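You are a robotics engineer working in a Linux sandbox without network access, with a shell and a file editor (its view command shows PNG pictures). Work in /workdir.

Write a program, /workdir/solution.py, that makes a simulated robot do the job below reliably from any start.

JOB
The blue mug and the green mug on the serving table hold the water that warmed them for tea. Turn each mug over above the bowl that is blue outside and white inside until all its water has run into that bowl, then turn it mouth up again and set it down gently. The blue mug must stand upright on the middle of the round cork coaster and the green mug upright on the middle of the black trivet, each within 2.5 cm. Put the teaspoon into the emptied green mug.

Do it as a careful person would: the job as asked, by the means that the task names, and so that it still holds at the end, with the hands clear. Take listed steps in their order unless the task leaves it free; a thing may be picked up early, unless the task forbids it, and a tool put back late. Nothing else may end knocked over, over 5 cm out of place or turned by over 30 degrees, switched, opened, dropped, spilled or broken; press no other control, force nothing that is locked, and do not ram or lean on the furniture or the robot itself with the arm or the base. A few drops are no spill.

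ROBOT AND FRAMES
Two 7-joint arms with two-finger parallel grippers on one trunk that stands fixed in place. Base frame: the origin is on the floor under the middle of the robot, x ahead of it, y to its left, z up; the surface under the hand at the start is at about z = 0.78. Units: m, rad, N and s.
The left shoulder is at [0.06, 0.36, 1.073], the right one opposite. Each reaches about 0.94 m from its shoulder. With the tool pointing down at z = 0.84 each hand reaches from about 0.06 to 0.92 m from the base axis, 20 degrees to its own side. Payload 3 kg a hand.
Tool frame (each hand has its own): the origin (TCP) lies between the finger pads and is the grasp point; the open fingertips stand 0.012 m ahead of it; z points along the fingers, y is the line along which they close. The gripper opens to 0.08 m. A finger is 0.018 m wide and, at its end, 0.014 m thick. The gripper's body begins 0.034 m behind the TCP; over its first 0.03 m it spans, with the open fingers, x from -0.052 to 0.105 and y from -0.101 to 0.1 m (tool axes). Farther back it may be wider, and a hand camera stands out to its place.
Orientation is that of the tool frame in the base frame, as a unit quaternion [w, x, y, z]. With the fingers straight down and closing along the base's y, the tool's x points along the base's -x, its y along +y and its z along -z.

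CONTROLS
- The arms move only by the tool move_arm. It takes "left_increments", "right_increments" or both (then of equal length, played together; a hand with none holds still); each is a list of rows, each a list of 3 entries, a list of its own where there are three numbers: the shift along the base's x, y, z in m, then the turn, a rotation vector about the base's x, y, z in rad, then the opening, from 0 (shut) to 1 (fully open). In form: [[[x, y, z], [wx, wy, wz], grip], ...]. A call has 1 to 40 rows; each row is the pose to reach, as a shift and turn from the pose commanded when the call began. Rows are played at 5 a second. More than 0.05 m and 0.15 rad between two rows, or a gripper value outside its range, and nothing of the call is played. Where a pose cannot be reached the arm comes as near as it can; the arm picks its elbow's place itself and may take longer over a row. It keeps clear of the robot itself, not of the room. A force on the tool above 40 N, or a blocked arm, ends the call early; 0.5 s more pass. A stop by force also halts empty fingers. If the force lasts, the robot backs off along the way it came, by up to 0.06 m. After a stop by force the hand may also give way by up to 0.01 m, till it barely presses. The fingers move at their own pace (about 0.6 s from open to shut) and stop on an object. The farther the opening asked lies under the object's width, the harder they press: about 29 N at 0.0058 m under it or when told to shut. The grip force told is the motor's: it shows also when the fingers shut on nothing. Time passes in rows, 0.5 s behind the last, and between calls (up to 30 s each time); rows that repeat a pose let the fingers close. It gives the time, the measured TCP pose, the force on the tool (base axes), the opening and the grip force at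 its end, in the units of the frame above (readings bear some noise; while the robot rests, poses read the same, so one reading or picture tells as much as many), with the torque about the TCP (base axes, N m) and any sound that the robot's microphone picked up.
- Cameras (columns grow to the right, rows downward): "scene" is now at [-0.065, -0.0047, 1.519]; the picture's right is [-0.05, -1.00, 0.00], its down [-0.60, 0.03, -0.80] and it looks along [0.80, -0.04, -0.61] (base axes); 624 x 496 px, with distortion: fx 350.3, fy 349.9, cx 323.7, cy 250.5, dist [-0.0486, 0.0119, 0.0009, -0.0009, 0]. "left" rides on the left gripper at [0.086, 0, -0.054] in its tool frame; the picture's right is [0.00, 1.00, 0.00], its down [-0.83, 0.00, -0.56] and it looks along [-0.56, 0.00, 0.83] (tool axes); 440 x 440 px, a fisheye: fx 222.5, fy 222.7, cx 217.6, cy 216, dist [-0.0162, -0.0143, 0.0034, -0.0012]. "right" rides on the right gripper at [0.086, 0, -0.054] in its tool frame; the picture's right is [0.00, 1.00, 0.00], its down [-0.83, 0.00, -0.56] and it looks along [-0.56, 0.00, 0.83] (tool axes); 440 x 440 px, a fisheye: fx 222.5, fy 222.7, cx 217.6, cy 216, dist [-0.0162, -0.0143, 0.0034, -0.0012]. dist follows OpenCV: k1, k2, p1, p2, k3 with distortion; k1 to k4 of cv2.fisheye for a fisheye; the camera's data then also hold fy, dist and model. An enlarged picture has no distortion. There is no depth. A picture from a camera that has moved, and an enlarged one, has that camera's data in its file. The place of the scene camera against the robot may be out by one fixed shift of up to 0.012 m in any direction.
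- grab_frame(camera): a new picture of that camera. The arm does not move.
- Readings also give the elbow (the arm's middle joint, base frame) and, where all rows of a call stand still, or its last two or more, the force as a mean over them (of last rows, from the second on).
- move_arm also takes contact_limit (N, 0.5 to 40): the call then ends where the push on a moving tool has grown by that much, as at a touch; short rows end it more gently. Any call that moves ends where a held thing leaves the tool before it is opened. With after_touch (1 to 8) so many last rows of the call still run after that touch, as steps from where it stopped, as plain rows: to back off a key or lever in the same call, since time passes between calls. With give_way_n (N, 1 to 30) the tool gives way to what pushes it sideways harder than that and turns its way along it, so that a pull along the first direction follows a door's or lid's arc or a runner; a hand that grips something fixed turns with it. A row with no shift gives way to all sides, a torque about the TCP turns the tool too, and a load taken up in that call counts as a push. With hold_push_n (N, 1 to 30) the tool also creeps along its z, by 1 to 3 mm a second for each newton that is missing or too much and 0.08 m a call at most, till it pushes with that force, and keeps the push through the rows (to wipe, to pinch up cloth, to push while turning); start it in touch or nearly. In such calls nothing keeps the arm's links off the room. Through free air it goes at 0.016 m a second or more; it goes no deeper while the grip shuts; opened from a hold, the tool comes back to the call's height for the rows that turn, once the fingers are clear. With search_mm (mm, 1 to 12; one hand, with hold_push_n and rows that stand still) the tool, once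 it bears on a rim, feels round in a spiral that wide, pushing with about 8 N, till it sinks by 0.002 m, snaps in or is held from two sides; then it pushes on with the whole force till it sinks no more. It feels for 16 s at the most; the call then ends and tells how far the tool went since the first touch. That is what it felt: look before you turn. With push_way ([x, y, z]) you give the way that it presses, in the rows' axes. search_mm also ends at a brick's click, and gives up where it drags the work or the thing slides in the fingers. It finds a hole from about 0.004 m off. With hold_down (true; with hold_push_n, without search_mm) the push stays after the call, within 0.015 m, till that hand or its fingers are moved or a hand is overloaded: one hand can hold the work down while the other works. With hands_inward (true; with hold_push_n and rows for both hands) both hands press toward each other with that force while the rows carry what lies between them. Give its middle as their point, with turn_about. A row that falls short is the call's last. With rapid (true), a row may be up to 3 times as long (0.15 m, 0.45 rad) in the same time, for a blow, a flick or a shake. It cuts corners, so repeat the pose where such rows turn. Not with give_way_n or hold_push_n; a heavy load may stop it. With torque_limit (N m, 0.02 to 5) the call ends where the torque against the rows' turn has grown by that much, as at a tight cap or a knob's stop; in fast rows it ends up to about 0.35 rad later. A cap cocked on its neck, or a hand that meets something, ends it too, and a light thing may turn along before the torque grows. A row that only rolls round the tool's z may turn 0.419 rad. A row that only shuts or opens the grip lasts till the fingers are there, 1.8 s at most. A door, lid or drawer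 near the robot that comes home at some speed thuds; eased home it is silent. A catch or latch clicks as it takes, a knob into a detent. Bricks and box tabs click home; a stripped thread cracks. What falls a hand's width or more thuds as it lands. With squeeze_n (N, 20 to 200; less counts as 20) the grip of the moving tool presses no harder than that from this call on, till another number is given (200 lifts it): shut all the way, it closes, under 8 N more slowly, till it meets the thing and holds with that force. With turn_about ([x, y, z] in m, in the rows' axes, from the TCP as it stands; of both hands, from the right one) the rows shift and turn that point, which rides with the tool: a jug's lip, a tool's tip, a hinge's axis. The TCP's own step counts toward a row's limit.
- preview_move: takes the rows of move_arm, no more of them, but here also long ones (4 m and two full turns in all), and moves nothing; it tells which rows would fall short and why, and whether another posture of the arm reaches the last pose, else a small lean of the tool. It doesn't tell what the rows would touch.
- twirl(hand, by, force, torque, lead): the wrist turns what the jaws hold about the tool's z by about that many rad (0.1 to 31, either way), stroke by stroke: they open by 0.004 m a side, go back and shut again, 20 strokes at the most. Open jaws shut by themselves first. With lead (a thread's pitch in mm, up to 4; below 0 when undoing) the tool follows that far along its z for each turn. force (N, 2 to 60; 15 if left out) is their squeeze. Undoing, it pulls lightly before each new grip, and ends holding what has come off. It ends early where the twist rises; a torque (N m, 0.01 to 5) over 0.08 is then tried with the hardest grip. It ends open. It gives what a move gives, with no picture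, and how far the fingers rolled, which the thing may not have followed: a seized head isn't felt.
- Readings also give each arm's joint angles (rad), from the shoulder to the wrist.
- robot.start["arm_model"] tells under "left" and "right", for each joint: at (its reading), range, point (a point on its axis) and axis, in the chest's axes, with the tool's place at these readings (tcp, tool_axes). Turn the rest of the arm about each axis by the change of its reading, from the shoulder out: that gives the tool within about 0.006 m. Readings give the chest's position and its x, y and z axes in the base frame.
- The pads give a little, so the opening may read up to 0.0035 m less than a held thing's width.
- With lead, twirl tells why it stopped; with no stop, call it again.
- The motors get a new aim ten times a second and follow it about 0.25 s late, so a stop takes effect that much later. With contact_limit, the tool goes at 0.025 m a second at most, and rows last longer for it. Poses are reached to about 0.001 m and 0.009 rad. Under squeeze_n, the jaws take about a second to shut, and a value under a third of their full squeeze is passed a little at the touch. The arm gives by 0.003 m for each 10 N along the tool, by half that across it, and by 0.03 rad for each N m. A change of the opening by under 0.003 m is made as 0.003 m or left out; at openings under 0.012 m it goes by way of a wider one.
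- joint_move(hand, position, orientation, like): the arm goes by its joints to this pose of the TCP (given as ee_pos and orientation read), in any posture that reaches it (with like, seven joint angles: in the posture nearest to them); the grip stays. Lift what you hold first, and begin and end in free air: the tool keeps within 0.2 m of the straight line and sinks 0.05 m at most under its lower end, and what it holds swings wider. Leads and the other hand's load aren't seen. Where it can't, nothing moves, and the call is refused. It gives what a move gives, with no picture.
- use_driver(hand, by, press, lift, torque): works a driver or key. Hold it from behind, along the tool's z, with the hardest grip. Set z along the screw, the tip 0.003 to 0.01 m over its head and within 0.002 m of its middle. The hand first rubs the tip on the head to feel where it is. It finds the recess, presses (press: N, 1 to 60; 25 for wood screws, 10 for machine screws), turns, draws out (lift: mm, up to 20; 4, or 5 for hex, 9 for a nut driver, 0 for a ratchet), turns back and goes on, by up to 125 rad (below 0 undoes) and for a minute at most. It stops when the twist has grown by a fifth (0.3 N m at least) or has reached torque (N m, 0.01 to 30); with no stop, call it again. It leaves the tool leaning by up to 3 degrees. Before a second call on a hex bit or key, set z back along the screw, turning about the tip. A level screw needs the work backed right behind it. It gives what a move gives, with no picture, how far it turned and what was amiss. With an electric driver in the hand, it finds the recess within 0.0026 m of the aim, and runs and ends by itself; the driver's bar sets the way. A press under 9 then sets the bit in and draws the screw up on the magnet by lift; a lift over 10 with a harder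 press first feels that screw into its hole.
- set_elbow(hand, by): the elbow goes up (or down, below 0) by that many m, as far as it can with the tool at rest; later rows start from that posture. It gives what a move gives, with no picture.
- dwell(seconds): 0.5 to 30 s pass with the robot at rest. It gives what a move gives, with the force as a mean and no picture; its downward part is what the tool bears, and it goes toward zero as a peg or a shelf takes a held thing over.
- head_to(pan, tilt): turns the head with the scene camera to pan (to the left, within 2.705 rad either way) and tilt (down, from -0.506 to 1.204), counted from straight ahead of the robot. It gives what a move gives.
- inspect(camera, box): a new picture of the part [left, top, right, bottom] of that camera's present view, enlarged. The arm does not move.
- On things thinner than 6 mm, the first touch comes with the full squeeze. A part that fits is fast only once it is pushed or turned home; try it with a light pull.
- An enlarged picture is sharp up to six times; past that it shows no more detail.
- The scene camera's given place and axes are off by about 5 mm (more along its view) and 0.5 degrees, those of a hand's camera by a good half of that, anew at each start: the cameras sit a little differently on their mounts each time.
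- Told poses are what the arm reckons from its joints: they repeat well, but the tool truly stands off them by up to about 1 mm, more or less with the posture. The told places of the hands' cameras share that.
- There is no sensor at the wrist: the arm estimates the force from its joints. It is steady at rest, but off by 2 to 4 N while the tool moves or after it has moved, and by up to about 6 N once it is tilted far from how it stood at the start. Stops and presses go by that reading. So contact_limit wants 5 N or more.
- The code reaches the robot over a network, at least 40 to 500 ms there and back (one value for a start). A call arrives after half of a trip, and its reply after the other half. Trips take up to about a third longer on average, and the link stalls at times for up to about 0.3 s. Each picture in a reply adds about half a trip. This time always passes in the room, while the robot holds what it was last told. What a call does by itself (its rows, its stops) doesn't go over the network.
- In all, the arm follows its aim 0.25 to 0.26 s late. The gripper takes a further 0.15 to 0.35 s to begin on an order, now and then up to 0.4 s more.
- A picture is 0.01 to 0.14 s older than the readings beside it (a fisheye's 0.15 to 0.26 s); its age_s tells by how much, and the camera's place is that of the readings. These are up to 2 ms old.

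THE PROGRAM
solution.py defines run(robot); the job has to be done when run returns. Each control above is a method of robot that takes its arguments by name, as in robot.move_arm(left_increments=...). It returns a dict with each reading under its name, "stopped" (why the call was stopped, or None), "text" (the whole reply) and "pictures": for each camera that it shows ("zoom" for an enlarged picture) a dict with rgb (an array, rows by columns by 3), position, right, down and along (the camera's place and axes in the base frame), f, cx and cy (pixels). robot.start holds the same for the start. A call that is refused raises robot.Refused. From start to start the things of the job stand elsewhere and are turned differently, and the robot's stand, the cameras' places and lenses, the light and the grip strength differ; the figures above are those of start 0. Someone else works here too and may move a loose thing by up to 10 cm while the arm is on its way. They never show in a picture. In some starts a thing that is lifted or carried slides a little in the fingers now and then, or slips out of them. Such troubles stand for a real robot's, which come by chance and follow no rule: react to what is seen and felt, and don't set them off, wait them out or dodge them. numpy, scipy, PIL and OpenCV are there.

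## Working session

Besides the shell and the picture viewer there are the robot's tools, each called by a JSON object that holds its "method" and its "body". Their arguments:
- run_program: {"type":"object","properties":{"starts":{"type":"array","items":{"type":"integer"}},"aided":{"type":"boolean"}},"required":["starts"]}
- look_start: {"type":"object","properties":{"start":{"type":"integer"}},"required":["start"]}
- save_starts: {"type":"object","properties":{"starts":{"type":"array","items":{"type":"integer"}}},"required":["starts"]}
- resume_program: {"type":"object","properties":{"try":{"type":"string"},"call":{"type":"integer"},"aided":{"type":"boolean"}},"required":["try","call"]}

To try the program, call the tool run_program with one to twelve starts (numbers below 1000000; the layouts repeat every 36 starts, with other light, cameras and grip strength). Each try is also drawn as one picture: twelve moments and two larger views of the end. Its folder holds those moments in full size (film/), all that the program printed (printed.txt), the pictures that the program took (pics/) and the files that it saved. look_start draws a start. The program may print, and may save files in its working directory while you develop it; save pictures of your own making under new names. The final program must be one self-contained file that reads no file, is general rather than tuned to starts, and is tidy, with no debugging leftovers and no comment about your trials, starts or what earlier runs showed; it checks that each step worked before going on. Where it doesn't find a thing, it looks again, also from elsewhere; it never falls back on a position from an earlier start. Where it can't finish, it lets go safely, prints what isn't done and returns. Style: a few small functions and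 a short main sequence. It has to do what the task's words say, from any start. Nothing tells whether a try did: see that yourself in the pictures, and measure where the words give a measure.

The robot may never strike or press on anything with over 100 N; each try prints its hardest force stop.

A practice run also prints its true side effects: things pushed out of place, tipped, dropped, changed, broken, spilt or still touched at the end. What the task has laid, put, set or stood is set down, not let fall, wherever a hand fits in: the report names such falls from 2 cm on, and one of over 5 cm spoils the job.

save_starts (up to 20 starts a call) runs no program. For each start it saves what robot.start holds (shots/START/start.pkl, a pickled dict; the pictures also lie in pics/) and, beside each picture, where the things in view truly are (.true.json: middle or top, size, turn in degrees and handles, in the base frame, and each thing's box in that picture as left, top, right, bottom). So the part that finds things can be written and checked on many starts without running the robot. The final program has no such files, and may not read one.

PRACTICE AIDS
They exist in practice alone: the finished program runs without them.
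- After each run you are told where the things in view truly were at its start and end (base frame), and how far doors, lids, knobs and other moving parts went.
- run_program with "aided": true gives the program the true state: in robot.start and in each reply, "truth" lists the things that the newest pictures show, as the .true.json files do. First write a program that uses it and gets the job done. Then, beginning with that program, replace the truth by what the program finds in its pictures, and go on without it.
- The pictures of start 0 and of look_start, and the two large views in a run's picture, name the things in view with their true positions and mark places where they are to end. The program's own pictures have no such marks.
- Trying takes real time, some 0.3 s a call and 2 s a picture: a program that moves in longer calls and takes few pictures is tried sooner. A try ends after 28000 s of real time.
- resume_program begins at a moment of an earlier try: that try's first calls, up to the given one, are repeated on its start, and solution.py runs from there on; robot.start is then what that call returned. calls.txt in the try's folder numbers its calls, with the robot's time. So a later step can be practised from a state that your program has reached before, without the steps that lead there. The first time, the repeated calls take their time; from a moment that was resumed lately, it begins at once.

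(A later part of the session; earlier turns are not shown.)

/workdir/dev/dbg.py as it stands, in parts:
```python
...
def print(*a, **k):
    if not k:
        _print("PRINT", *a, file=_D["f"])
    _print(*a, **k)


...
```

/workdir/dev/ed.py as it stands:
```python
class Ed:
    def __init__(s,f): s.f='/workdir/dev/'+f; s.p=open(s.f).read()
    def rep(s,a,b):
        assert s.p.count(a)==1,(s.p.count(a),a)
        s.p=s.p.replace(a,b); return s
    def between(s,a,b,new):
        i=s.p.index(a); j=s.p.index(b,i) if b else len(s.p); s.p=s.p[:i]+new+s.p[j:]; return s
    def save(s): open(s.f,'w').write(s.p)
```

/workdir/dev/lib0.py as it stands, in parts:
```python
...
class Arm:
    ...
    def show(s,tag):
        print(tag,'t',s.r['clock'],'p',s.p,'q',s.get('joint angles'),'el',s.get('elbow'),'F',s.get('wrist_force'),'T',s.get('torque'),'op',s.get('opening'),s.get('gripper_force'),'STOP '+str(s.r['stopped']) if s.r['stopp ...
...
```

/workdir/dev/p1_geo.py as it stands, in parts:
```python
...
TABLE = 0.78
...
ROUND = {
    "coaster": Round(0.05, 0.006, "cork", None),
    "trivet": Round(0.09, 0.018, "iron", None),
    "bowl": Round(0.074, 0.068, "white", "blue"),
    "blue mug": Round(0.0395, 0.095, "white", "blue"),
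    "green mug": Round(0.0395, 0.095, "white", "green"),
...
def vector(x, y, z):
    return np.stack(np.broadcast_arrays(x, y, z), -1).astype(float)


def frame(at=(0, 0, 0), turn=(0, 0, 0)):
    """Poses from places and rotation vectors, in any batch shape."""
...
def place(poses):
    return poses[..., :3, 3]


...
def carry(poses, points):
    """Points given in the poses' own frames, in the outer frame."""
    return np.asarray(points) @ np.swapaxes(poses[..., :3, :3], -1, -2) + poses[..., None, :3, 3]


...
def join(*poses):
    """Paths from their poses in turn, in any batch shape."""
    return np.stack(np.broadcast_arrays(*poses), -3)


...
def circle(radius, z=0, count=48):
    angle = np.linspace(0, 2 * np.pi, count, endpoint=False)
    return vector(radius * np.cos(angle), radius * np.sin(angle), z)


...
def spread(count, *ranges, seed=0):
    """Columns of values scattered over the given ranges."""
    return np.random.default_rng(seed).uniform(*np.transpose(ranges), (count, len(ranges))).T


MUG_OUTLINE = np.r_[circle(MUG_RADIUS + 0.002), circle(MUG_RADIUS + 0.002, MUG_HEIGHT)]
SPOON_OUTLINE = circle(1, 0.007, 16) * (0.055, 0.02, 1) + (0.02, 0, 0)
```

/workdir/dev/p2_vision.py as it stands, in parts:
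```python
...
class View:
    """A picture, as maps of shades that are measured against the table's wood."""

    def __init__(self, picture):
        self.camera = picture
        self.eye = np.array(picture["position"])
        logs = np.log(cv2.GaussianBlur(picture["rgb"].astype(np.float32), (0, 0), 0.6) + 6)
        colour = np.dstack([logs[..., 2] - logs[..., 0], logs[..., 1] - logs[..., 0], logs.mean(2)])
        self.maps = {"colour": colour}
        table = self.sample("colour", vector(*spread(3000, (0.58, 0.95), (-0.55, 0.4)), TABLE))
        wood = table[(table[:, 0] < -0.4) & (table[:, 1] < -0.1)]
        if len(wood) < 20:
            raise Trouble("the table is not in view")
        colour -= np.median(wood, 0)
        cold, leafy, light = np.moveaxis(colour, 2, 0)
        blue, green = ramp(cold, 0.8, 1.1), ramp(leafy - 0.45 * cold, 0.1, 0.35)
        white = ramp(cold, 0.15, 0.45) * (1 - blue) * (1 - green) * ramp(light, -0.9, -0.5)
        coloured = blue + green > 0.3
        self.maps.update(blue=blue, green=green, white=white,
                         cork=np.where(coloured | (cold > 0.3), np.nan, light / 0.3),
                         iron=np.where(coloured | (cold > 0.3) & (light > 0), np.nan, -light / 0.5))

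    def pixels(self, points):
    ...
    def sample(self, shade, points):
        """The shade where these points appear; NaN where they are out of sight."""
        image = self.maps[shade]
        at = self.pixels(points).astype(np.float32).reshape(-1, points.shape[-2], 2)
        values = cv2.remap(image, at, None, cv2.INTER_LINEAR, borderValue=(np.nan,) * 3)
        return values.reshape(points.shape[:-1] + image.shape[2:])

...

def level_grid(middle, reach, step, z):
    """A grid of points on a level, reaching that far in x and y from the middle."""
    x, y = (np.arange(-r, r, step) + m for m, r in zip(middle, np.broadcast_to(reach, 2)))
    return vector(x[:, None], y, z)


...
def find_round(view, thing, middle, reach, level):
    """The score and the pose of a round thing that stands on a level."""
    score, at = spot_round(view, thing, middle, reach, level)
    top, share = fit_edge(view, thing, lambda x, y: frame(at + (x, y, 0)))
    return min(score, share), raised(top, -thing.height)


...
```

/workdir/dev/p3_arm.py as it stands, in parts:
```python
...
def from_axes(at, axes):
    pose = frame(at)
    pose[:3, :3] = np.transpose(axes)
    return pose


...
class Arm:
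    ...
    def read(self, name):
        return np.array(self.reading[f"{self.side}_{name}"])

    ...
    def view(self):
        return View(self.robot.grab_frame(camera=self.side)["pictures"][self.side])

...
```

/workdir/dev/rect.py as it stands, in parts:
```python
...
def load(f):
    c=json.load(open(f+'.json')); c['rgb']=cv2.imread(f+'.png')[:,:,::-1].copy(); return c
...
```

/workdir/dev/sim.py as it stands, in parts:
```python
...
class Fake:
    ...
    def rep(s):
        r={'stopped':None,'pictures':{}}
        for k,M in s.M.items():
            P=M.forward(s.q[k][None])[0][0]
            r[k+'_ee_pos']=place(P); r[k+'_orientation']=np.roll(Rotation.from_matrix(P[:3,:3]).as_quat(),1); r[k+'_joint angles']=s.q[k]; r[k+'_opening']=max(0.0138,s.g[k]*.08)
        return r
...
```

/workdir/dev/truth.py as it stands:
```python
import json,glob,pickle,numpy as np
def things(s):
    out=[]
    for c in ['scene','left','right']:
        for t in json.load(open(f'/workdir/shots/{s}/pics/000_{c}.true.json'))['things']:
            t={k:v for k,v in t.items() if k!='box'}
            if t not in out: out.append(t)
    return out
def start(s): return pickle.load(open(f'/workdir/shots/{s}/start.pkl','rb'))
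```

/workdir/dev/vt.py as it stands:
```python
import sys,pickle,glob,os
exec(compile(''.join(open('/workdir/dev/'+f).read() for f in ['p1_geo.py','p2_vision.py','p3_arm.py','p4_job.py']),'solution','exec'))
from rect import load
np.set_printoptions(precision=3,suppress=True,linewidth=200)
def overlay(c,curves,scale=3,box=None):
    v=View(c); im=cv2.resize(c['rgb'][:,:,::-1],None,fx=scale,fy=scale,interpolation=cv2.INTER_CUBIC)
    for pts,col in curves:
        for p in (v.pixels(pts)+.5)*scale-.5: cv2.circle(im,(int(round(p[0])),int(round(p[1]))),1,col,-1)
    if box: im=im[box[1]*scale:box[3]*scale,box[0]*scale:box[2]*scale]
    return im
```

View /workdir/dev/v.png

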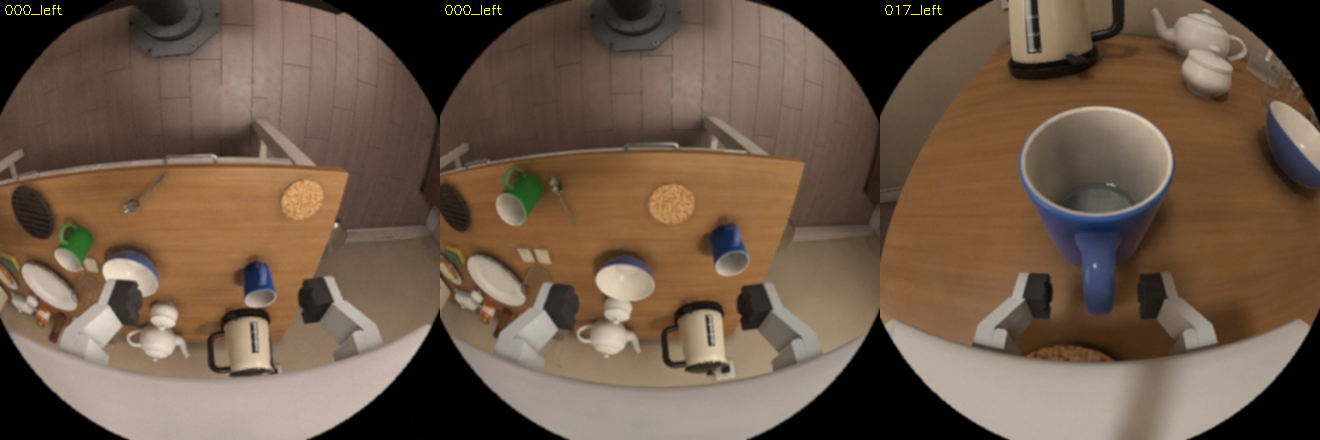

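```bash
cd /workdir && for r in runs/012*; do echo $r; grep -B1 "  look .* mug" $r/dbg.txt | grep find | cut -c1-100; done; python3 - <<'E'
import cv2,numpy as np,json,glob
# top edge of the gripper body (grey) at column cx, fingertip centroid
import sys
sys.path.insert(0,'/workdir/dev')
rows=[]
for s in range(36):
  for side in ('left','right'):
    im=cv2.imread(f'/workdir/shots/{s}/pics/000_{side}.png').astype(float); c=json.load(open(f'/workdir/shots/{s}/pics/000_{side}.json'))
    x=int(round(c['cx'])); col=im[340:410,x-10:x+11].mean((1,2)); 
    g=np.diff(cv2.GaussianBlur(col[:,None],(0,0),1)[:,0]); j=np.abs(g).argmax()
    rows.append((s,side[0],round(c['f'],1),round(c['cx'],1),round(c['cy'],1),round(((340+j+.5)-c['cy'])/c['f'],3)))
a=np.array([r[-1] for r in rows]); print(rows[:8]); print(np.sort(a))
E
```

```text
runs/012_start1
 #10 find blue mug 0.92 [0.755 0.272 0.78 ] h 0 err [ -2.1  -0.7 -47. ] yaw 180.0 tilt 0 z [0.78, 0.
 #12 find blue mug 0.96 [0.757 0.273 0.78 ] h 0 err [  0.2  -0.4 -47. ] yaw 180.0 tilt 0 z [0.78, 0.
 #14 find blue mug 0.95 [0.756 0.273 0.78 ] h 0 err [ -0.7  -0.1 -47. ] yaw 180.0 tilt 0 z [0.78, 0.
 #49 find green mug 1.00 [ 0.617 -0.187  0.78 ] h 0 err [  0.4  -0.2 -47. ] yaw 180.0 tilt 0 z [0.78
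 #51 find green mug 1.00 [ 0.62  -0.189  0.78 ] h 0 err [  2.8  -1.6 -47. ] yaw 180.0 tilt 0 z [0.78
 #53 find green mug 0.92 [ 0.619 -0.188  0.78 ] h 0 err [  1.7  -1.3 -47. ] yaw 180.0 tilt 0 z [0.78
runs/012_start2
 #10 find blue mug 0.93 [0.809 0.179 0.78 ] h 0 err [  2.8   3.1 -47. ] yaw 180.0 tilt 0 z [0.78, 0.
 #12 find blue mug 0.98 [0.807 0.179 0.78 ] h 0 err [  1.2   2.5 -47. ] yaw 180.0 tilt 0 z [0.78, 0.
 #14 find blue mug 0.88 [0.806 0.179 0.78 ] h 0 err [  0.3   3.5 -47. ] yaw 180.0 tilt 0 z [0.78, 0.
 #46 find green mug 1.00 [ 0.681 -0.276  0.78 ] h 0 err [ -1.7   0.5 -47. ] yaw 180.0 tilt 0 z [0.78
 #48 find green mug 1.00 [ 0.681 -0.276  0.78 ] h 0 err [ -2.1  -0.1 -47. ] yaw 180.0 tilt 0 z [0.78
 #50 find green mug 0.74 [ 0.682 -0.276  0.78 ] h 0 err [ -1.1   0.1 -47. ] yaw 180.0 tilt 0 z [0.78
runs/012_start24
 #10 find blue mug 0.92 [0.975 0.341 0.78 ] h 0 err [  1.1  -0.6 -47. ] yaw 180.0 tilt 0 z [0.78, 0.
 #12 find blue mug 0.83 [0.975 0.341 0.78 ] h 0 err [  0.6  -1.1 -47. ] yaw 180.0 tilt 0 z [0.78, 0.
 #14 find blue mug 0.73 [0.975 0.341 0.78 ] h 0 err [  0.9  -1.3 -47. ] yaw 180.0 tilt 0 z [0.78, 0.
 #109 find green mug 0.89 [ 0.797 -0.157  0.78 ] h 0 err [  4.   -1.1 -47. ] yaw 180.0 tilt 0 z [0.7
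 #111 find green mug 0.91 [ 0.798 -0.157  0.78 ] h 0 err [  5.   -1.1 -47. ] yaw 180.0 tilt 0 z [0.7
 #113 find green mug 0.96 [ 0.797 -0.157  0.78 ] h 0 err [  4.2  -1.  -47. ] yaw 180.0 tilt 0 z [0.7
runs/012_start3
 #10 find blue mug 0.93 [0.886 0.388 0.78 ] h 0 err [  2.5  -1.9 -47. ] yaw 180.0 tilt 0 z [0.78, 0.
 #12 find blue mug 0.98 [0.887 0.386 0.78 ] h 0 err [  3.7  -3.6 -47. ] yaw 180.0 tilt 0 z [0.78, 0.
 #14 find blue mug 0.92 [0.886 0.387 0.78 ] h 0 err [  2.7  -3.1 -47. ] yaw 180.0 tilt 0 z [0.78, 0.
 #109 find green mug 0.98 [ 0.645 -0.281  0.78 ] h 0 err [  2.6   3.1 -47. ] yaw 180.0 tilt 0 z [0.7
 #111 find green mug 0.98 [ 0.647 -0.282  0.78 ] h 0 err [  4.9   1.7 -47. ] yaw 180.0 tilt 0 z [0.7
 #113 find green mug 0.85 [ 0.646 -0.282  0.78 ] h 0 err [  3.8   2.5 -47. ] yaw 180.0 tilt 0 z [0.7
 #163 find green mug 0.33 [0.824 0.102 0.78 ] h 0 err [-13.5  27.  -64. ] yaw -36.0 tilt 83 z [0.781
[(0, 'l', 222.5, 217.6, 216.0, np.float64(0.703)), (0, 'r', 222.5, 217.6, 216.0, np.float64(0.672)), (1, 'l', 222.5, 217.6, 216.0, np.float64(0.762)), (1, 'r', 222.5, 217.6, 216.0, np.float64(0.757)), (2, 'l', 222.5, 217.6, 216.0, np.float64(0.654)), (2, 'r', 222.5, 217.6, 216.0, np.float64(0.73)), (3, 'l', 222.5, 217.6, 216.0, np.float64(0.735)), (3, 'r', 222.5, 217.6, 216.0, np.float64(0.735))]
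[0.569 0.573 0.578 0.578 0.582 0.587 0.587 0.587 0.591 0.596 0.604 0.604
 0.609 0.618 0.618 0.627 0.627 0.636 0.636 0.64  0.654 0.663 0.663 0.667
 0.672 0.672 0.672 0.676 0.676 0.681 0.681 0.681 0.681 0.681 0.685 0.685
 0.685 0.69  0.69  0.69  0.694 0.699 0.699 0.703 0.703 0.708 0.708 0.708
 0.708 0.712 0.712 0.712 0.712 0.712 0.712 0.717 0.717 0.717 0.721 0.726
 0.73  0.735 0.735 0.735 0.744 0.748 0.753 0.753 0.757 0.762 0.762 0.807]
```

```bash
cd /workdir && python3 - <<'E'
import cv2,numpy as np
t=[]
for f in ['shots/0/pics/000_left.png','shots/2/pics/000_right.png','shots/7/pics/000_left.png','shots/11/pics/000_right.png','runs/012_start2/pics/014_left.png','runs/012_start3/pics/014_left.png']:
    im=cv2.imread(f)[250:370,70:370]; t.append(cv2.resize(im,None,fx=2.4,fy=2.4,interpolation=cv2.INTER_CUBIC))
cv2.imwrite('dev/v.png',np.vstack([np.hstack(t[i:i+2]) for i in (0,2,4)]))
E
```

```text
(no output)
```

View /workdir/dev/v.png

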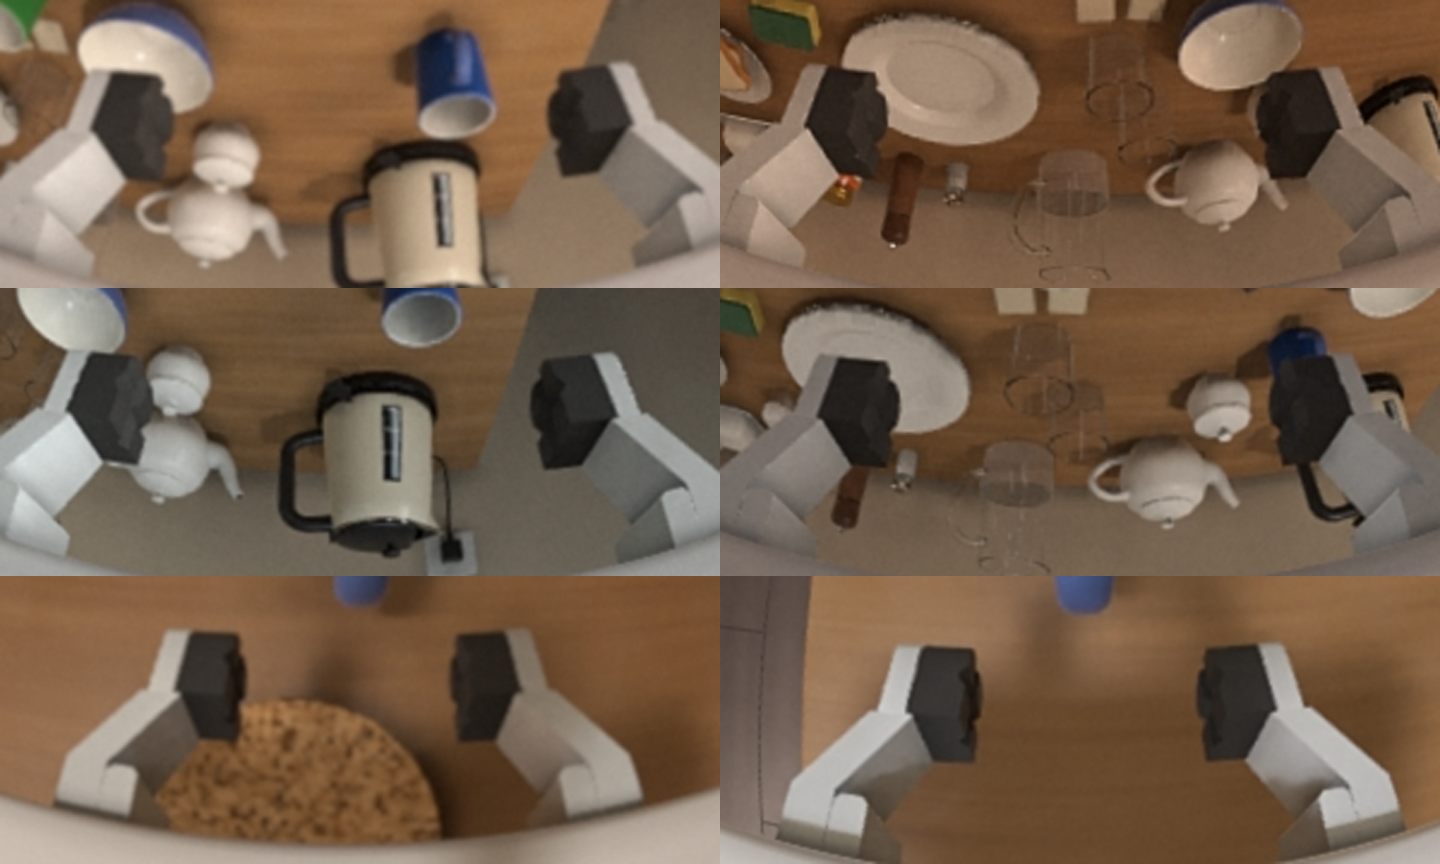

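```bash
cd /workdir/dev && cat rect.py | head -30; cat > c2.py <<'E'
exec(open('vt.py').read())
from truth import start
ims=[];ops=[]
for s in range(36):
    st=start(s)
    for side in ('left','right'):
        ops.append(st[side+'_opening'])
        v=View(st['pictures'][side]); ims.append(v.maps['colour'][250:350,80:356,2].copy())
print(set(ops))
ims=np.clip(np.array(ims),-1.6,-.3)
ref=ims[0]
for it in range(3):
    W=[];out=[]
    for im in ims:
        w=np.eye(2,3,dtype=np.float32); ms=[]
        for x0,x1 in ((20,75),(200,255)):
            t=ref[20:85,x0:x1]; r=cv2.matchTemplate(im[:, max(x0-18,0):x1+18],t,cv2.TM_CCOEFF_NORMED); i,j=np.unravel_index(r.argmax(),r.shape); ms.append((j+max(x0-18,0)-x0,i-20))
        ms=np.array(ms,float); W.append(ms)
    W=np.array(W); W-=W.mean(0)
    ref=np.zeros_like(ref)
    for im,ms in zip(ims,W):
        for k,sl in enumerate((np.s_[:138],np.s_[138:])):
            ref[:,sl]+=cv2.warpAffine(im,np.float32([[1,0,-ms[k,0]],[0,1,-ms[k,1]]]),im.shape[::-1],borderMode=cv2.BORDER_REPLICATE)[:,sl]/len(ims)
print(W.std(0)); print((W[:,1]-W[:,0]).std(0))
np.save('padref.npy',ref)
big=cv2.resize(np.uint8((ref+1.6)/1.3*255),None,fx=6,fy=6,interpolation=cv2.INTER_CUBIC); big=cv2.cvtColor(big,cv2.COLOR_GRAY2BGR)
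for x in range(0,276,10): cv2.putText(big,str(x+80),(x*6,12),0,.4,(0,0,255)); cv2.line(big,(x*6+2,14),(x*6+2,600),(0,120,255),1)
for y in range(0,100,10): cv2.putText(big,str(y+250),(800,y*6),0,.4,(0,0,255)); cv2.line(big,(0,y*6+2),(1656,y*6+2),(0,120,255),1)
cv2.imwrite('v.png',big)
E
python3 c2.py
```

```text
import json,cv2,numpy as np
def load(f):
    c=json.load(open(f+'.json')); c['rgb']=cv2.imread(f+'.png')[:,:,::-1].copy(); return c
def proj(c,P):
    d=np.asarray(P,float)-np.array(c['position']); x,y,z=d@np.array(c['right']),d@np.array(c['down']),d@np.array(c['along'])
    return np.stack([c['cx']+c['f']*x/z,c['cy']+c.get('fy',c['f'])*y/z],-1)
if __name__=='__main__':
    c=load('../runs/003_start0/pics/004_zoom'); print({k:v for k,v in c.items() if k!='rgb'})
    res=0.0002
    X,Z=np.meshgrid(np.arange(0.841-0.1,0.841+0.05,res),np.arange(0.9,0.77,-res))
    uv=proj(c,np.stack([X,X*0+0.312,Z],-1)).astype(np.float32)
    im=cv2.remap(c['rgb'],uv[...,0],uv[...,1],cv2.INTER_CUBIC)
    for k in range(0,im.shape[1],50): cv2.line(im,(k,0),(k,im.shape[0]),(255,255,0),1); cv2.putText(im,str(int(k/5-100)),(k+2,12),0,.4,(255,255,255))
    for k in range(0,im.shape[0],50): cv2.line(im,(0,k),(im.shape[1],k),(255,255,0),1); cv2.putText(im,str(int(120-k/5)),(2,k-2),0,.4,(255,255,255))
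    cv2.imwrite('v.png',im[:,:,::-1])
{0.08, 0.0799, 0.0801}
[[4.47  4.44 ]
 [3.698 4.101]]
[5.492 1.903]
```

View /workdir/dev/v.png

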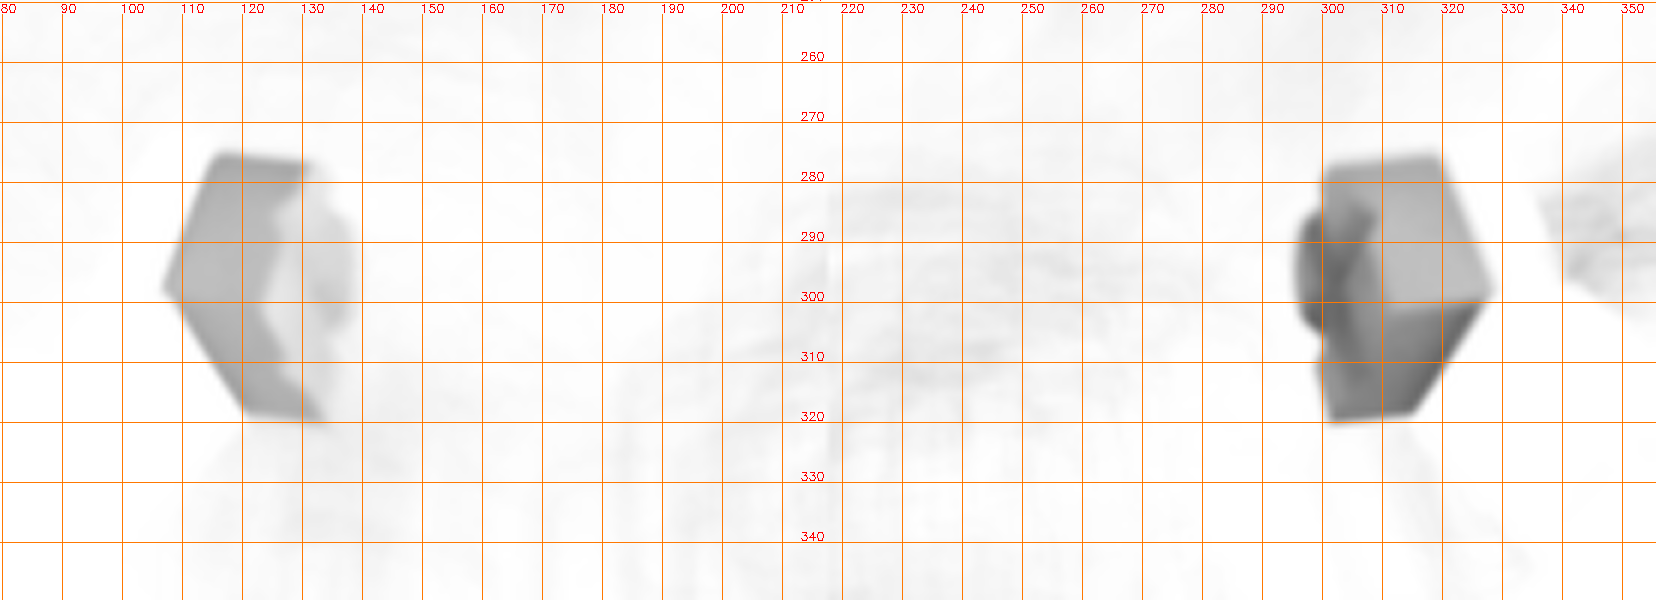

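```bash
cd /workdir/dev && cat > c3.py <<'E'
exec(open('vt.py').read())
from truth import start
st=start(0); v=View(st['pictures']['left'])
def tool(st,side): return frame(st[side+'_ee_pos'],Rotation.from_quat(np.roll(st[side+'_orientation'],-1)).as_rotvec())
T=tool(st,'left'); print(carry(inv(T),[v.eye]), v.camera['position'])
for px in [(300.5,277),(319,275.2),(328.5,297.7),(315,318.5),(301.5,320),(296.5,296)]:
    for x in (0.005,):
        f=least_squares(lambda p:v.pixels(carry(T,[(x,*p)]))[0]-px,(0.04,0),x_scale=.001); print(px,x,f.x*1e3)
E
python3 c3.py; cat truth.py; python3 -c "
import json;print(json.load(open('/workdir/runs/012_start2/pics/014_left.json')))"
```

```text
[[ 0.086 -0.    -0.054]] [0.39  0.208 1.181]
(300.5, 277) 0.005 [40.259 12.421]
(319, 275.2) 0.005 [50.67  12.549]
(328.5, 297.7) 0.005 [51.085 -1.863]
(315, 318.5) 0.005 [ 41.005 -11.827]
(301.5, 320) 0.005 [ 34.682 -11.615]
(296.5, 296) 0.005 [35.332  1.259]
import json,glob,pickle,numpy as np
def things(s):
    out=[]
    for c in ['scene','left','right']:
        for t in json.load(open(f'/workdir/shots/{s}/pics/000_{c}.true.json'))['things']:
            t={k:v for k,v in t.items() if k!='box'}
            if t not in out: out.append(t)
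    return out
def start(s): return pickle.load(open(f'/workdir/shots/{s}/start.pkl','rb'))
{'position': [0.6932, 0.1801, 0.971], 'right': [0.0054, -1.0, 0.0024], 'down': [-0.8837, -0.0059, -0.468], 'along': [0.468, 0.0004, -0.8837], 'f': 222.5, 'cx': 217.6, 'cy': 216.0, 'fy': 222.7, 'dist': [-0.0162, -0.0143, 0.0034, -0.0012], 'model': 'fisheye', 'age_s': 0.175}
```

```bash
cd /workdir/dev && python3 - <<'E'
from ed import Ed
Ed('p1_geo.py').rep('''SPOON_OUTLINE = circle(1, 0.007, 16) * (0.055, 0.02, 1) + (0.02, 0, 0)
''','''SPOON_OUTLINE = circle(1, 0.007, 16) * (0.055, 0.02, 1) + (0.02, 0, 0)
PAD_OUTLINE = vector(5, (40.3, 50.7, 51.1, 41, 34.7, 35.5), (12.4, 12.5, -1.9, -11.8, -11.6, 1)) / 1000
''').save()
Ed('p2_vision.py').rep('''    def __init__(self, picture):
        self.camera = picture
        self.eye = np.array(picture["position"])
''','''    def __init__(self, picture, off=0):
        self.camera = picture
        self.eye = np.array(picture["position"]) + off
''').rep('''def level_grid(''','''def find_mount_error(view, tool):
    """How far a hand's camera sits off its told place, in the tool frame, from where the open black pads show."""
    edge = np.concatenate(np.linspace(PAD_OUTLINE, np.roll(PAD_OUTLINE, 1, 0), 5))
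    rings = [edge + part * (edge - edge.mean(0)) for part in (-0.1, 0.1)]
    pads, error = np.array([np.r_[ring, ring * (1, -1, 1)] for ring in rings]), np.zeros(3)
    for reach in (0.009, 0.003, 0.001):
        errors = error + spread(4000, *[(-reach, reach)] * 3).T
        inside, outside = view.sample("colour", carry(tool, pads[:, None] - errors[:, None]))[..., 2]
        error = errors[np.clip(outside - inside, -0.4, 0.4).mean(1).argmax()]
    return error


def level_grid(''').save()
E
cat > c4.py <<'E'
exec(open('vt.py').read())
from truth import start
import time
def tool(st,side): return frame(st[side+'_ee_pos'],Rotation.from_quat(np.roll(st[side+'_orientation'],-1)).as_rotvec())
E=[];tiles=[]
for s in range(36):
    st=start(s)
    for side in('left','right'):
        t0=time.time(); c=st['pictures'][side]; T=tool(st,side); e=find_mount_error(View(c),T); E.append(e*1e3)
        edge=np.concatenate(np.linspace(PAD_OUTLINE, np.roll(PAD_OUTLINE, 1, 0), 5))
        o=overlay(c,[(carry(T,np.r_[edge,edge*(1,-1,1)]-e),(0,255,255))],2,(85,255,350,340)); tiles.append(np.hstack([o[:,:150],o[:,-150:]]))
E=np.array(E); print(E.mean(0),E.std(0),np.abs(E).max(0),time.time()-t0); print(E[[2,3,4,5,6,7,48,49]])
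cv2.imwrite('v.png',np.vstack([np.hstack(tiles[i:i+6]) for i in range(0,72,6)]))
E
python3 c4.py
```

```text
[-0.51   0.17   0.089] [2.355 1.646 2.764] [6.044 4.061 7.613] 0.12766075134277344
[[ 0.924  0.397  4.446]
 [-2.194 -0.698  4.982]
 [ 1.592  0.792 -4.48 ]
 [ 1.562  0.411  1.177]
 [-2.436 -3.756  1.977]
 [-4.07   0.752  4.014]
 [ 1.64  -0.936 -1.31 ]
 [-1.558 -0.912 -1.896]]
```

View /workdir/dev/v.png

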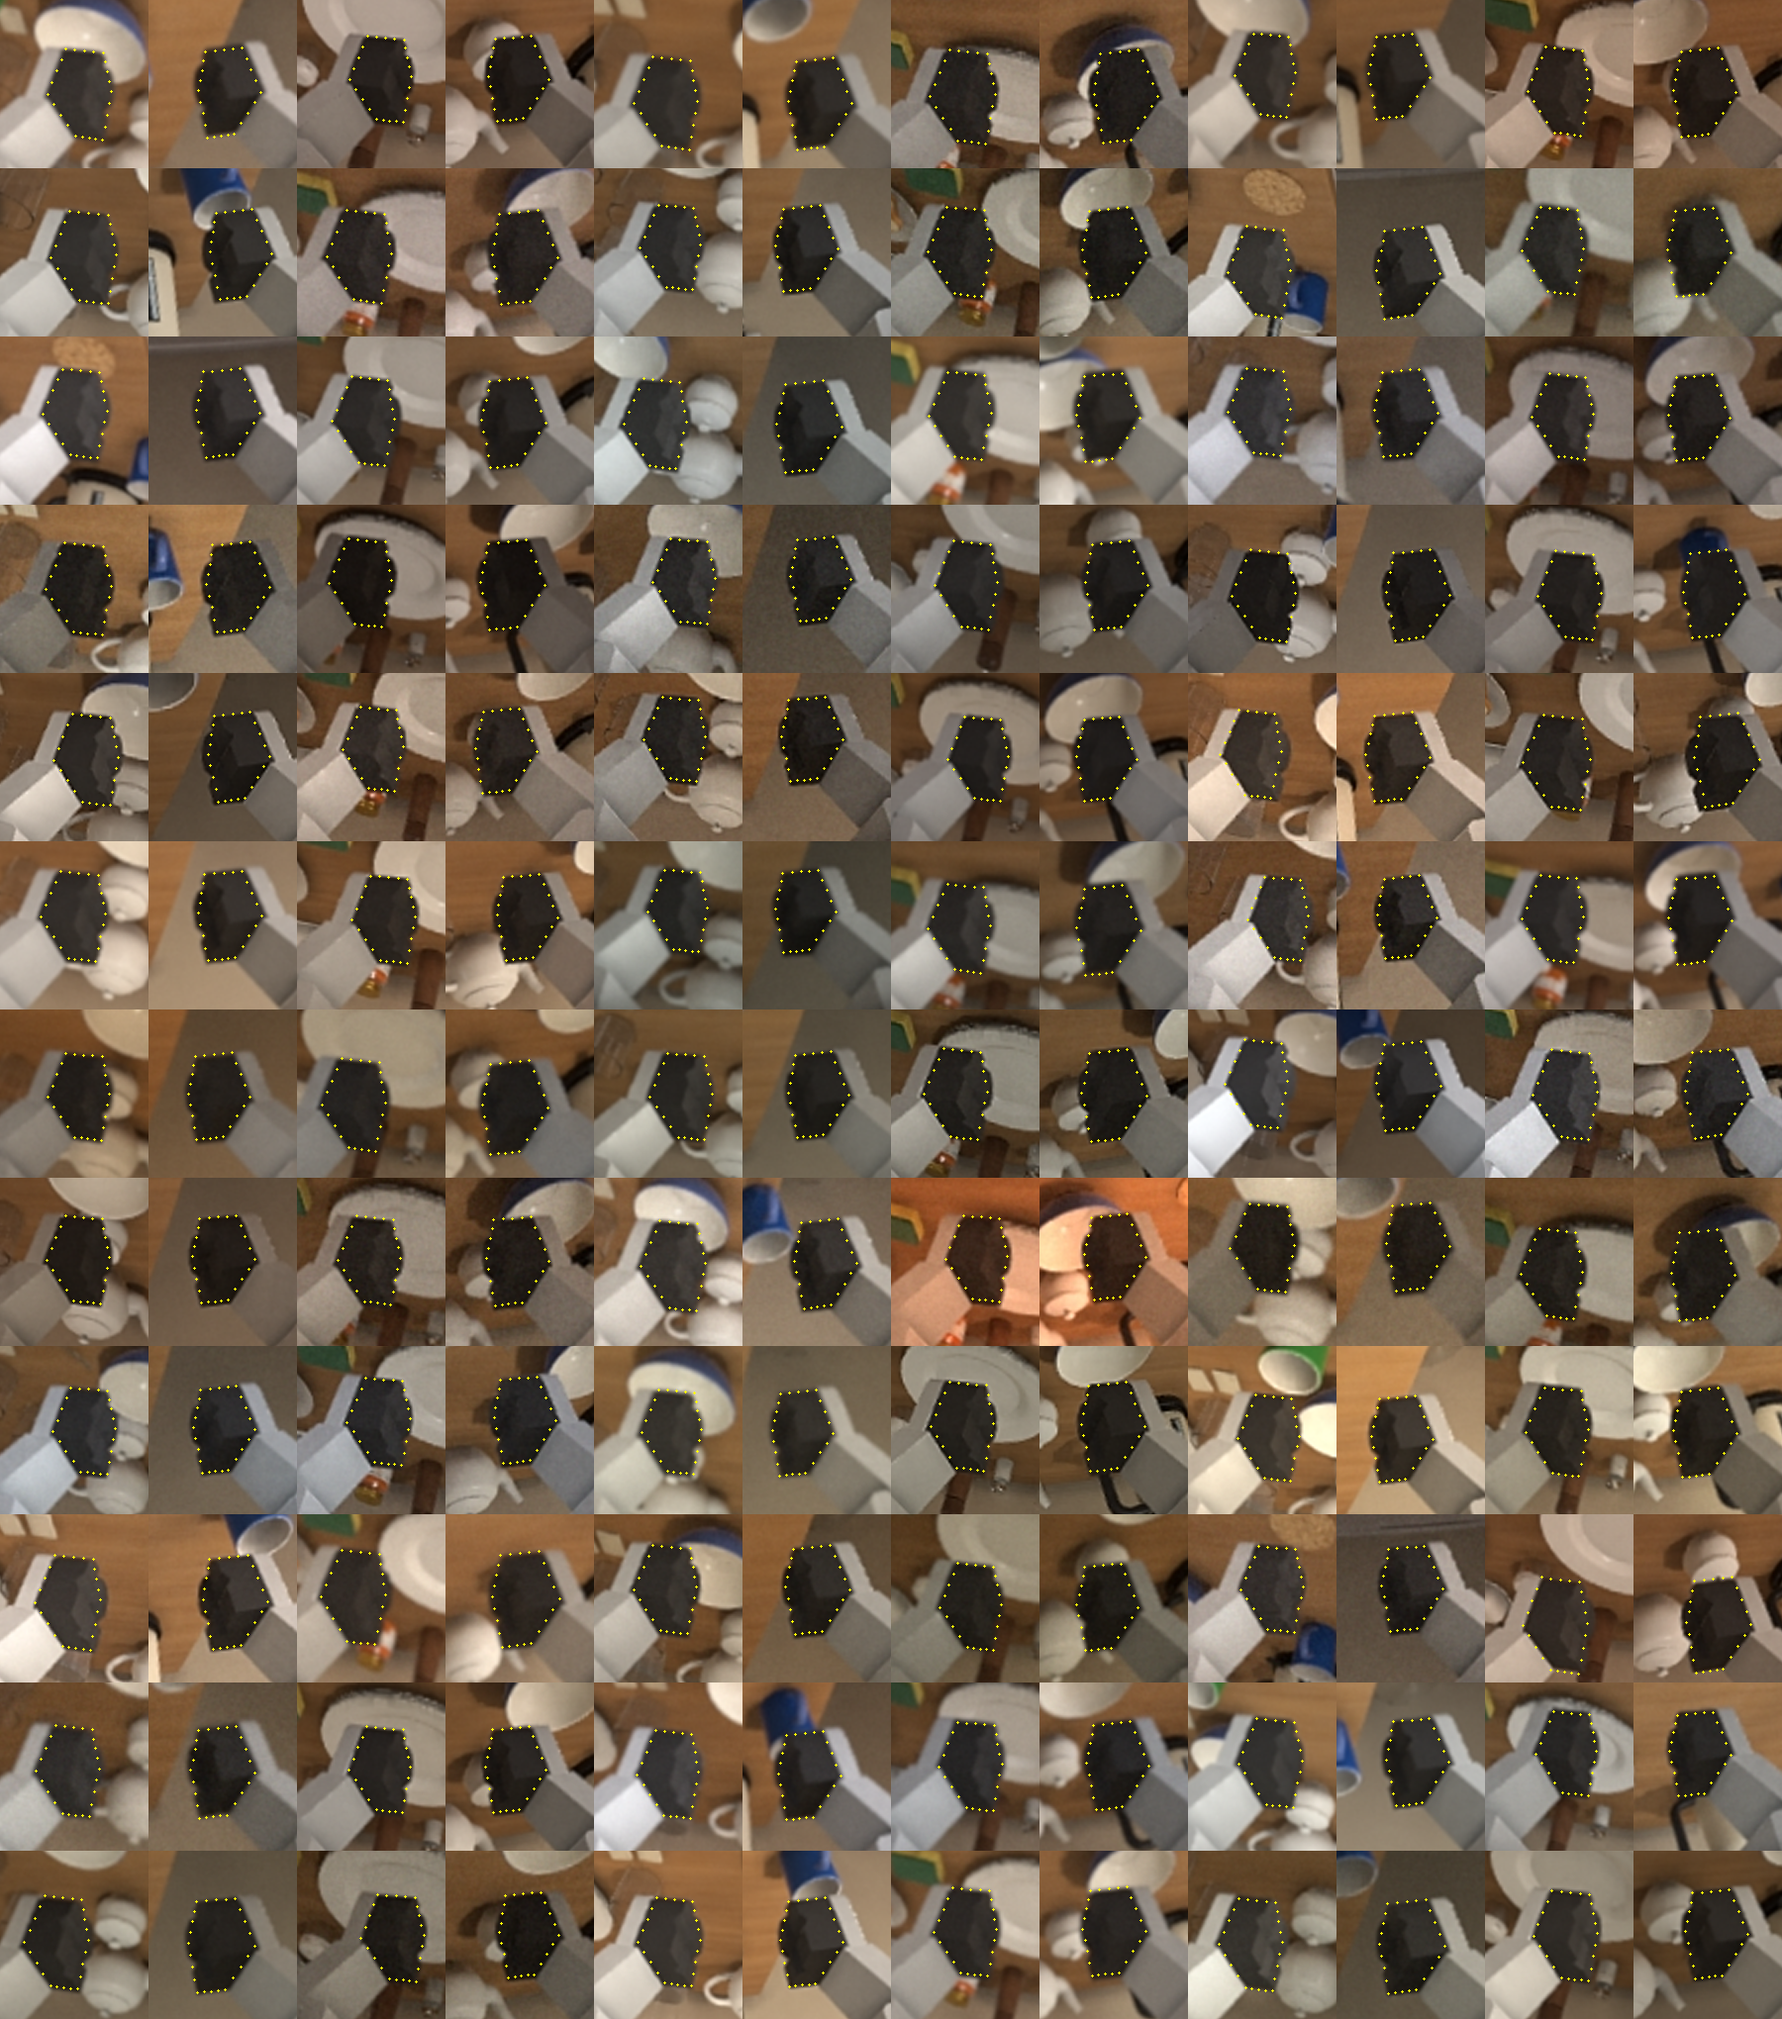

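```bash
cd /workdir/dev && cat > c5.py <<'E'
exec(open('vt.py').read())
from truth import start
L=pickle.load(open('layouts.pkl','rb'))
def tool(st,side): return frame(st[side+'_ee_pos'],Rotation.from_quat(np.roll(st[side+'_orientation'],-1)).as_rotvec())
st=start(0); c=st['pictures']['left']; TC=inv(tool(st,'left'))@from_axes(c['position'],[c['right'],c['down'],c['along']])
def tool_of(c): return from_axes(c['position'],[c['right'],c['down'],c['along']])@inv(TC)
if __name__=='__main__':
 for r in ['012_start1','012_start2','012_start3','012_start24','011_start0','011_start8','010_start15']:
  s=int(r.split('start')[1]); st=start(s)
  for side,name in(('left','blue mug'),('right','green mug')):
    e=find_mount_error(View(st['pictures'][side]),tool(st,side)); out=[]
    for f in sorted(glob.glob(f'../runs/{r}/pics/*_{side}.png'))[1:]:
        c=load(f[:-4]); T=tool_of(c); tr=np.array(L[s][name])
        if norm(np.array(c['position'][:2])-tr)<.15 and len(out)<3:
            o=[]
            for off in (0,T[:3,:3]@e):
                sc,p=find_round(View(c,off),ROUND[name],tr,.03,TABLE); o.append(f'{sc:.2f}{((place(p)[:2]-tr)*1e3).round(1)}')
            out.append(f[-13:-9]+'->'.join(o))
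    print(r,side,(e*1e3).round(1),*out)
E
python3 c5.py
```

```text
012_start1 left [0.9 0.4 4.4] /0120.92[-2.1 -0.7]->0.92[ 1.1 -0.9] /0140.96[ 0.2 -0.4]->0.97[ 2.4 -0.6] /0170.97[-0.7 -0.1]->0.89[ 1.9 -0.5]
012_start1 right [-2.2 -0.7  5. ] 062_1.00[ 0.4 -0.2]->1.00[0.6 0.6] 064_1.00[ 2.8 -1.6]->1.00[ 1.1 -0.9] 066_0.90[ 1.7 -1.3]->0.86[ 0.6 -0.3]
012_start2 left [ 1.6  0.8 -4.5] /0120.92[2.8 3.1]->0.93[2.5 2.3] /0140.99[1.2 2.5]->0.98[2.4 1.4] /0170.88[0.3 3.5]->0.97[1.6 2.5]
012_start2 right [1.6 0.4 1.2] 059_0.99[-1.7  0.5]->0.99[0.5 0.1] 061_1.00[-2.1 -0.1]->1.00[ 0.2 -0.5] 063_0.74[-1.1  0.1]->0.82[ 1.  -0.3]
012_start3 left [-2.4 -3.8  2. ] /0120.93[ 2.5 -1.9]->0.93[0.9 1.6] /0140.98[ 3.7 -3.6]->0.98[0.8 0.4] /0170.95[ 2.7 -3.2]->0.92[0.4 0.6]
012_start3 right [-4.1  0.8  4. ] 091_0.94[1.  0.2]->0.95[0.8 0.6] 104_0.96[0.9 0.8]->0.96[0.8 1.3] 116_0.96[1.  0.7]->0.96[0.9 1.1]
012_start24 left [ 1.6 -0.9 -1.3] /0120.91[ 1.1 -0.6]->0.92[2.3 0.2] /0150.84[ 0.6 -1.2]->0.84[ 2.3 -0.2] /0170.73[ 0.9 -1.3]->0.83[ 2.1 -0.4]
012_start24 right [-1.6 -0.9 -1.9] 133_0.89[ 4.  -1.1]->0.88[ 1.5 -0.2] 135_0.91[ 5.  -1.1]->0.90[ 1.9 -0.2] 137_0.96[ 4.2 -1. ]->0.96[ 1.3 -0.1]
011_start0 left [ 0.6 -1.1  1.9] /0110.36[14.8 -0.9]->0.42[16.4 -1.2] /0130.52[-9.8 -0.7]->0.52[-8.2  0.3] /0200.97[ 1.2 -1.5]->0.98[ 2.5 -0.4]
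011_start0 right [ 1.1 -0.8 -2.7]
011_start8 left [-1.5  1.  -1.4] /0110.51[ 4.  -3.2]->0.53[ 1.6 -4. ]
011_start8 right [ 2.   0.6 -2.1]
010_start15 left [-4.2 -0.2 -0.3] /0110.37[0.8 0.7]->0.36[-1.9  1. ] /0130.38[1.1 0.3]->0.35[-1.6  0.7] /0190.97[ 9.6 -0.8]->0.98[ 3.5 -0.6]
010_start15 right [-0.8 -2.6 -1.6]
```

```bash
cd /workdir/dev && cat > c6.py <<'E'
__name__='x'
exec(open('c5.py').read())
def fme(view, tool, parts, clip):
    edge = np.concatenate(np.linspace(PAD_OUTLINE, np.roll(PAD_OUTLINE, 1, 0), 5))
    error=np.zeros(3)
    for reach,p in zip((0.009, 0.003, 0.001),parts):
        rings = [edge + part * (edge - edge.mean(0)) for part in (-p, p)]
        pads = np.array([np.r_[ring, ring * (1, -1, 1)] for ring in rings])
        errors = error + spread(4000, *[(-reach, reach)] * 3).T
        inside, outside = view.sample("colour", carry(tool, pads[:, None] - errors[:, None]))[..., 2]
        error = errors[np.clip(outside - inside, -clip, clip).mean(1).argmax()]
    return error
cases=[('012_start1','017_left'),('012_start1','066_right'),('012_start2','017_left'),('012_start2','063_right'),('012_start3','017_left'),('012_start24','017_left'),('012_start24','137_right'),('011_start0','020_left'),('010_start15','019_left')]
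for parts,clip in (((.1,.1,.1),.4),((.07,)*3,.4),((.05,)*3,.4),((.1,.05,.03),.4),((.07,)*3,1),((.07,)*3,.25)):
    o=[]
    for r,f in cases:
        s=int(r.split('start')[1]); st=start(s); side=f[4:]; name='blue mug' if side=='left' else 'green mug'
        e=fme(View(st['pictures'][side]),tool(st,side),parts,clip); c=load(f'../runs/{r}/pics/{f}'); tr=np.array(L[s][name])
        o.append((place(find_round(View(c,tool_of(c)[:3,:3]@e),ROUND[name],tr,.03,TABLE)[1])[:2]-tr)*1e3)
    o=np.array(o); print(parts,clip,o.mean(0),o.std(0),o[:,0].round(1))
E
python3 c6.py
```

```text
(0.1, 0.1, 0.1) 0.4 [1.647 0.048] [0.907 0.941] [1.9 0.6 1.6 1.  0.4 2.1 1.3 2.5 3.5]
(0.07, 0.07, 0.07) 0.4 [ 1.252 -0.037] [0.739 0.888] [1.4 0.5 1.2 1.  0.4 2.  0.7 1.2 2.9]
(0.05, 0.05, 0.05) 0.4 [ 0.963 -0.063] [0.88  0.908] [1.2 0.2 1.  0.1 0.  1.9 0.3 1.  2.8]
(0.1, 0.05, 0.03) 0.4 [ 0.721 -0.016] [0.823 0.919] [ 1.  -0.2  0.5  0.3 -0.3  1.4 -0.   1.7  2.1]
(0.07, 0.07, 0.07) 1 [ 0.729 -0.048] [0.885 0.908] [ 0.9 -0.3  0.5  0.1 -0.3  1.5  0.1  1.8  2.3]
(0.07, 0.07, 0.07) 0.25 [ 1.512 -0.015] [0.89  0.954] [1.9 0.7 1.5 1.  0.2 2.1 0.8 2.4 3.1]
```

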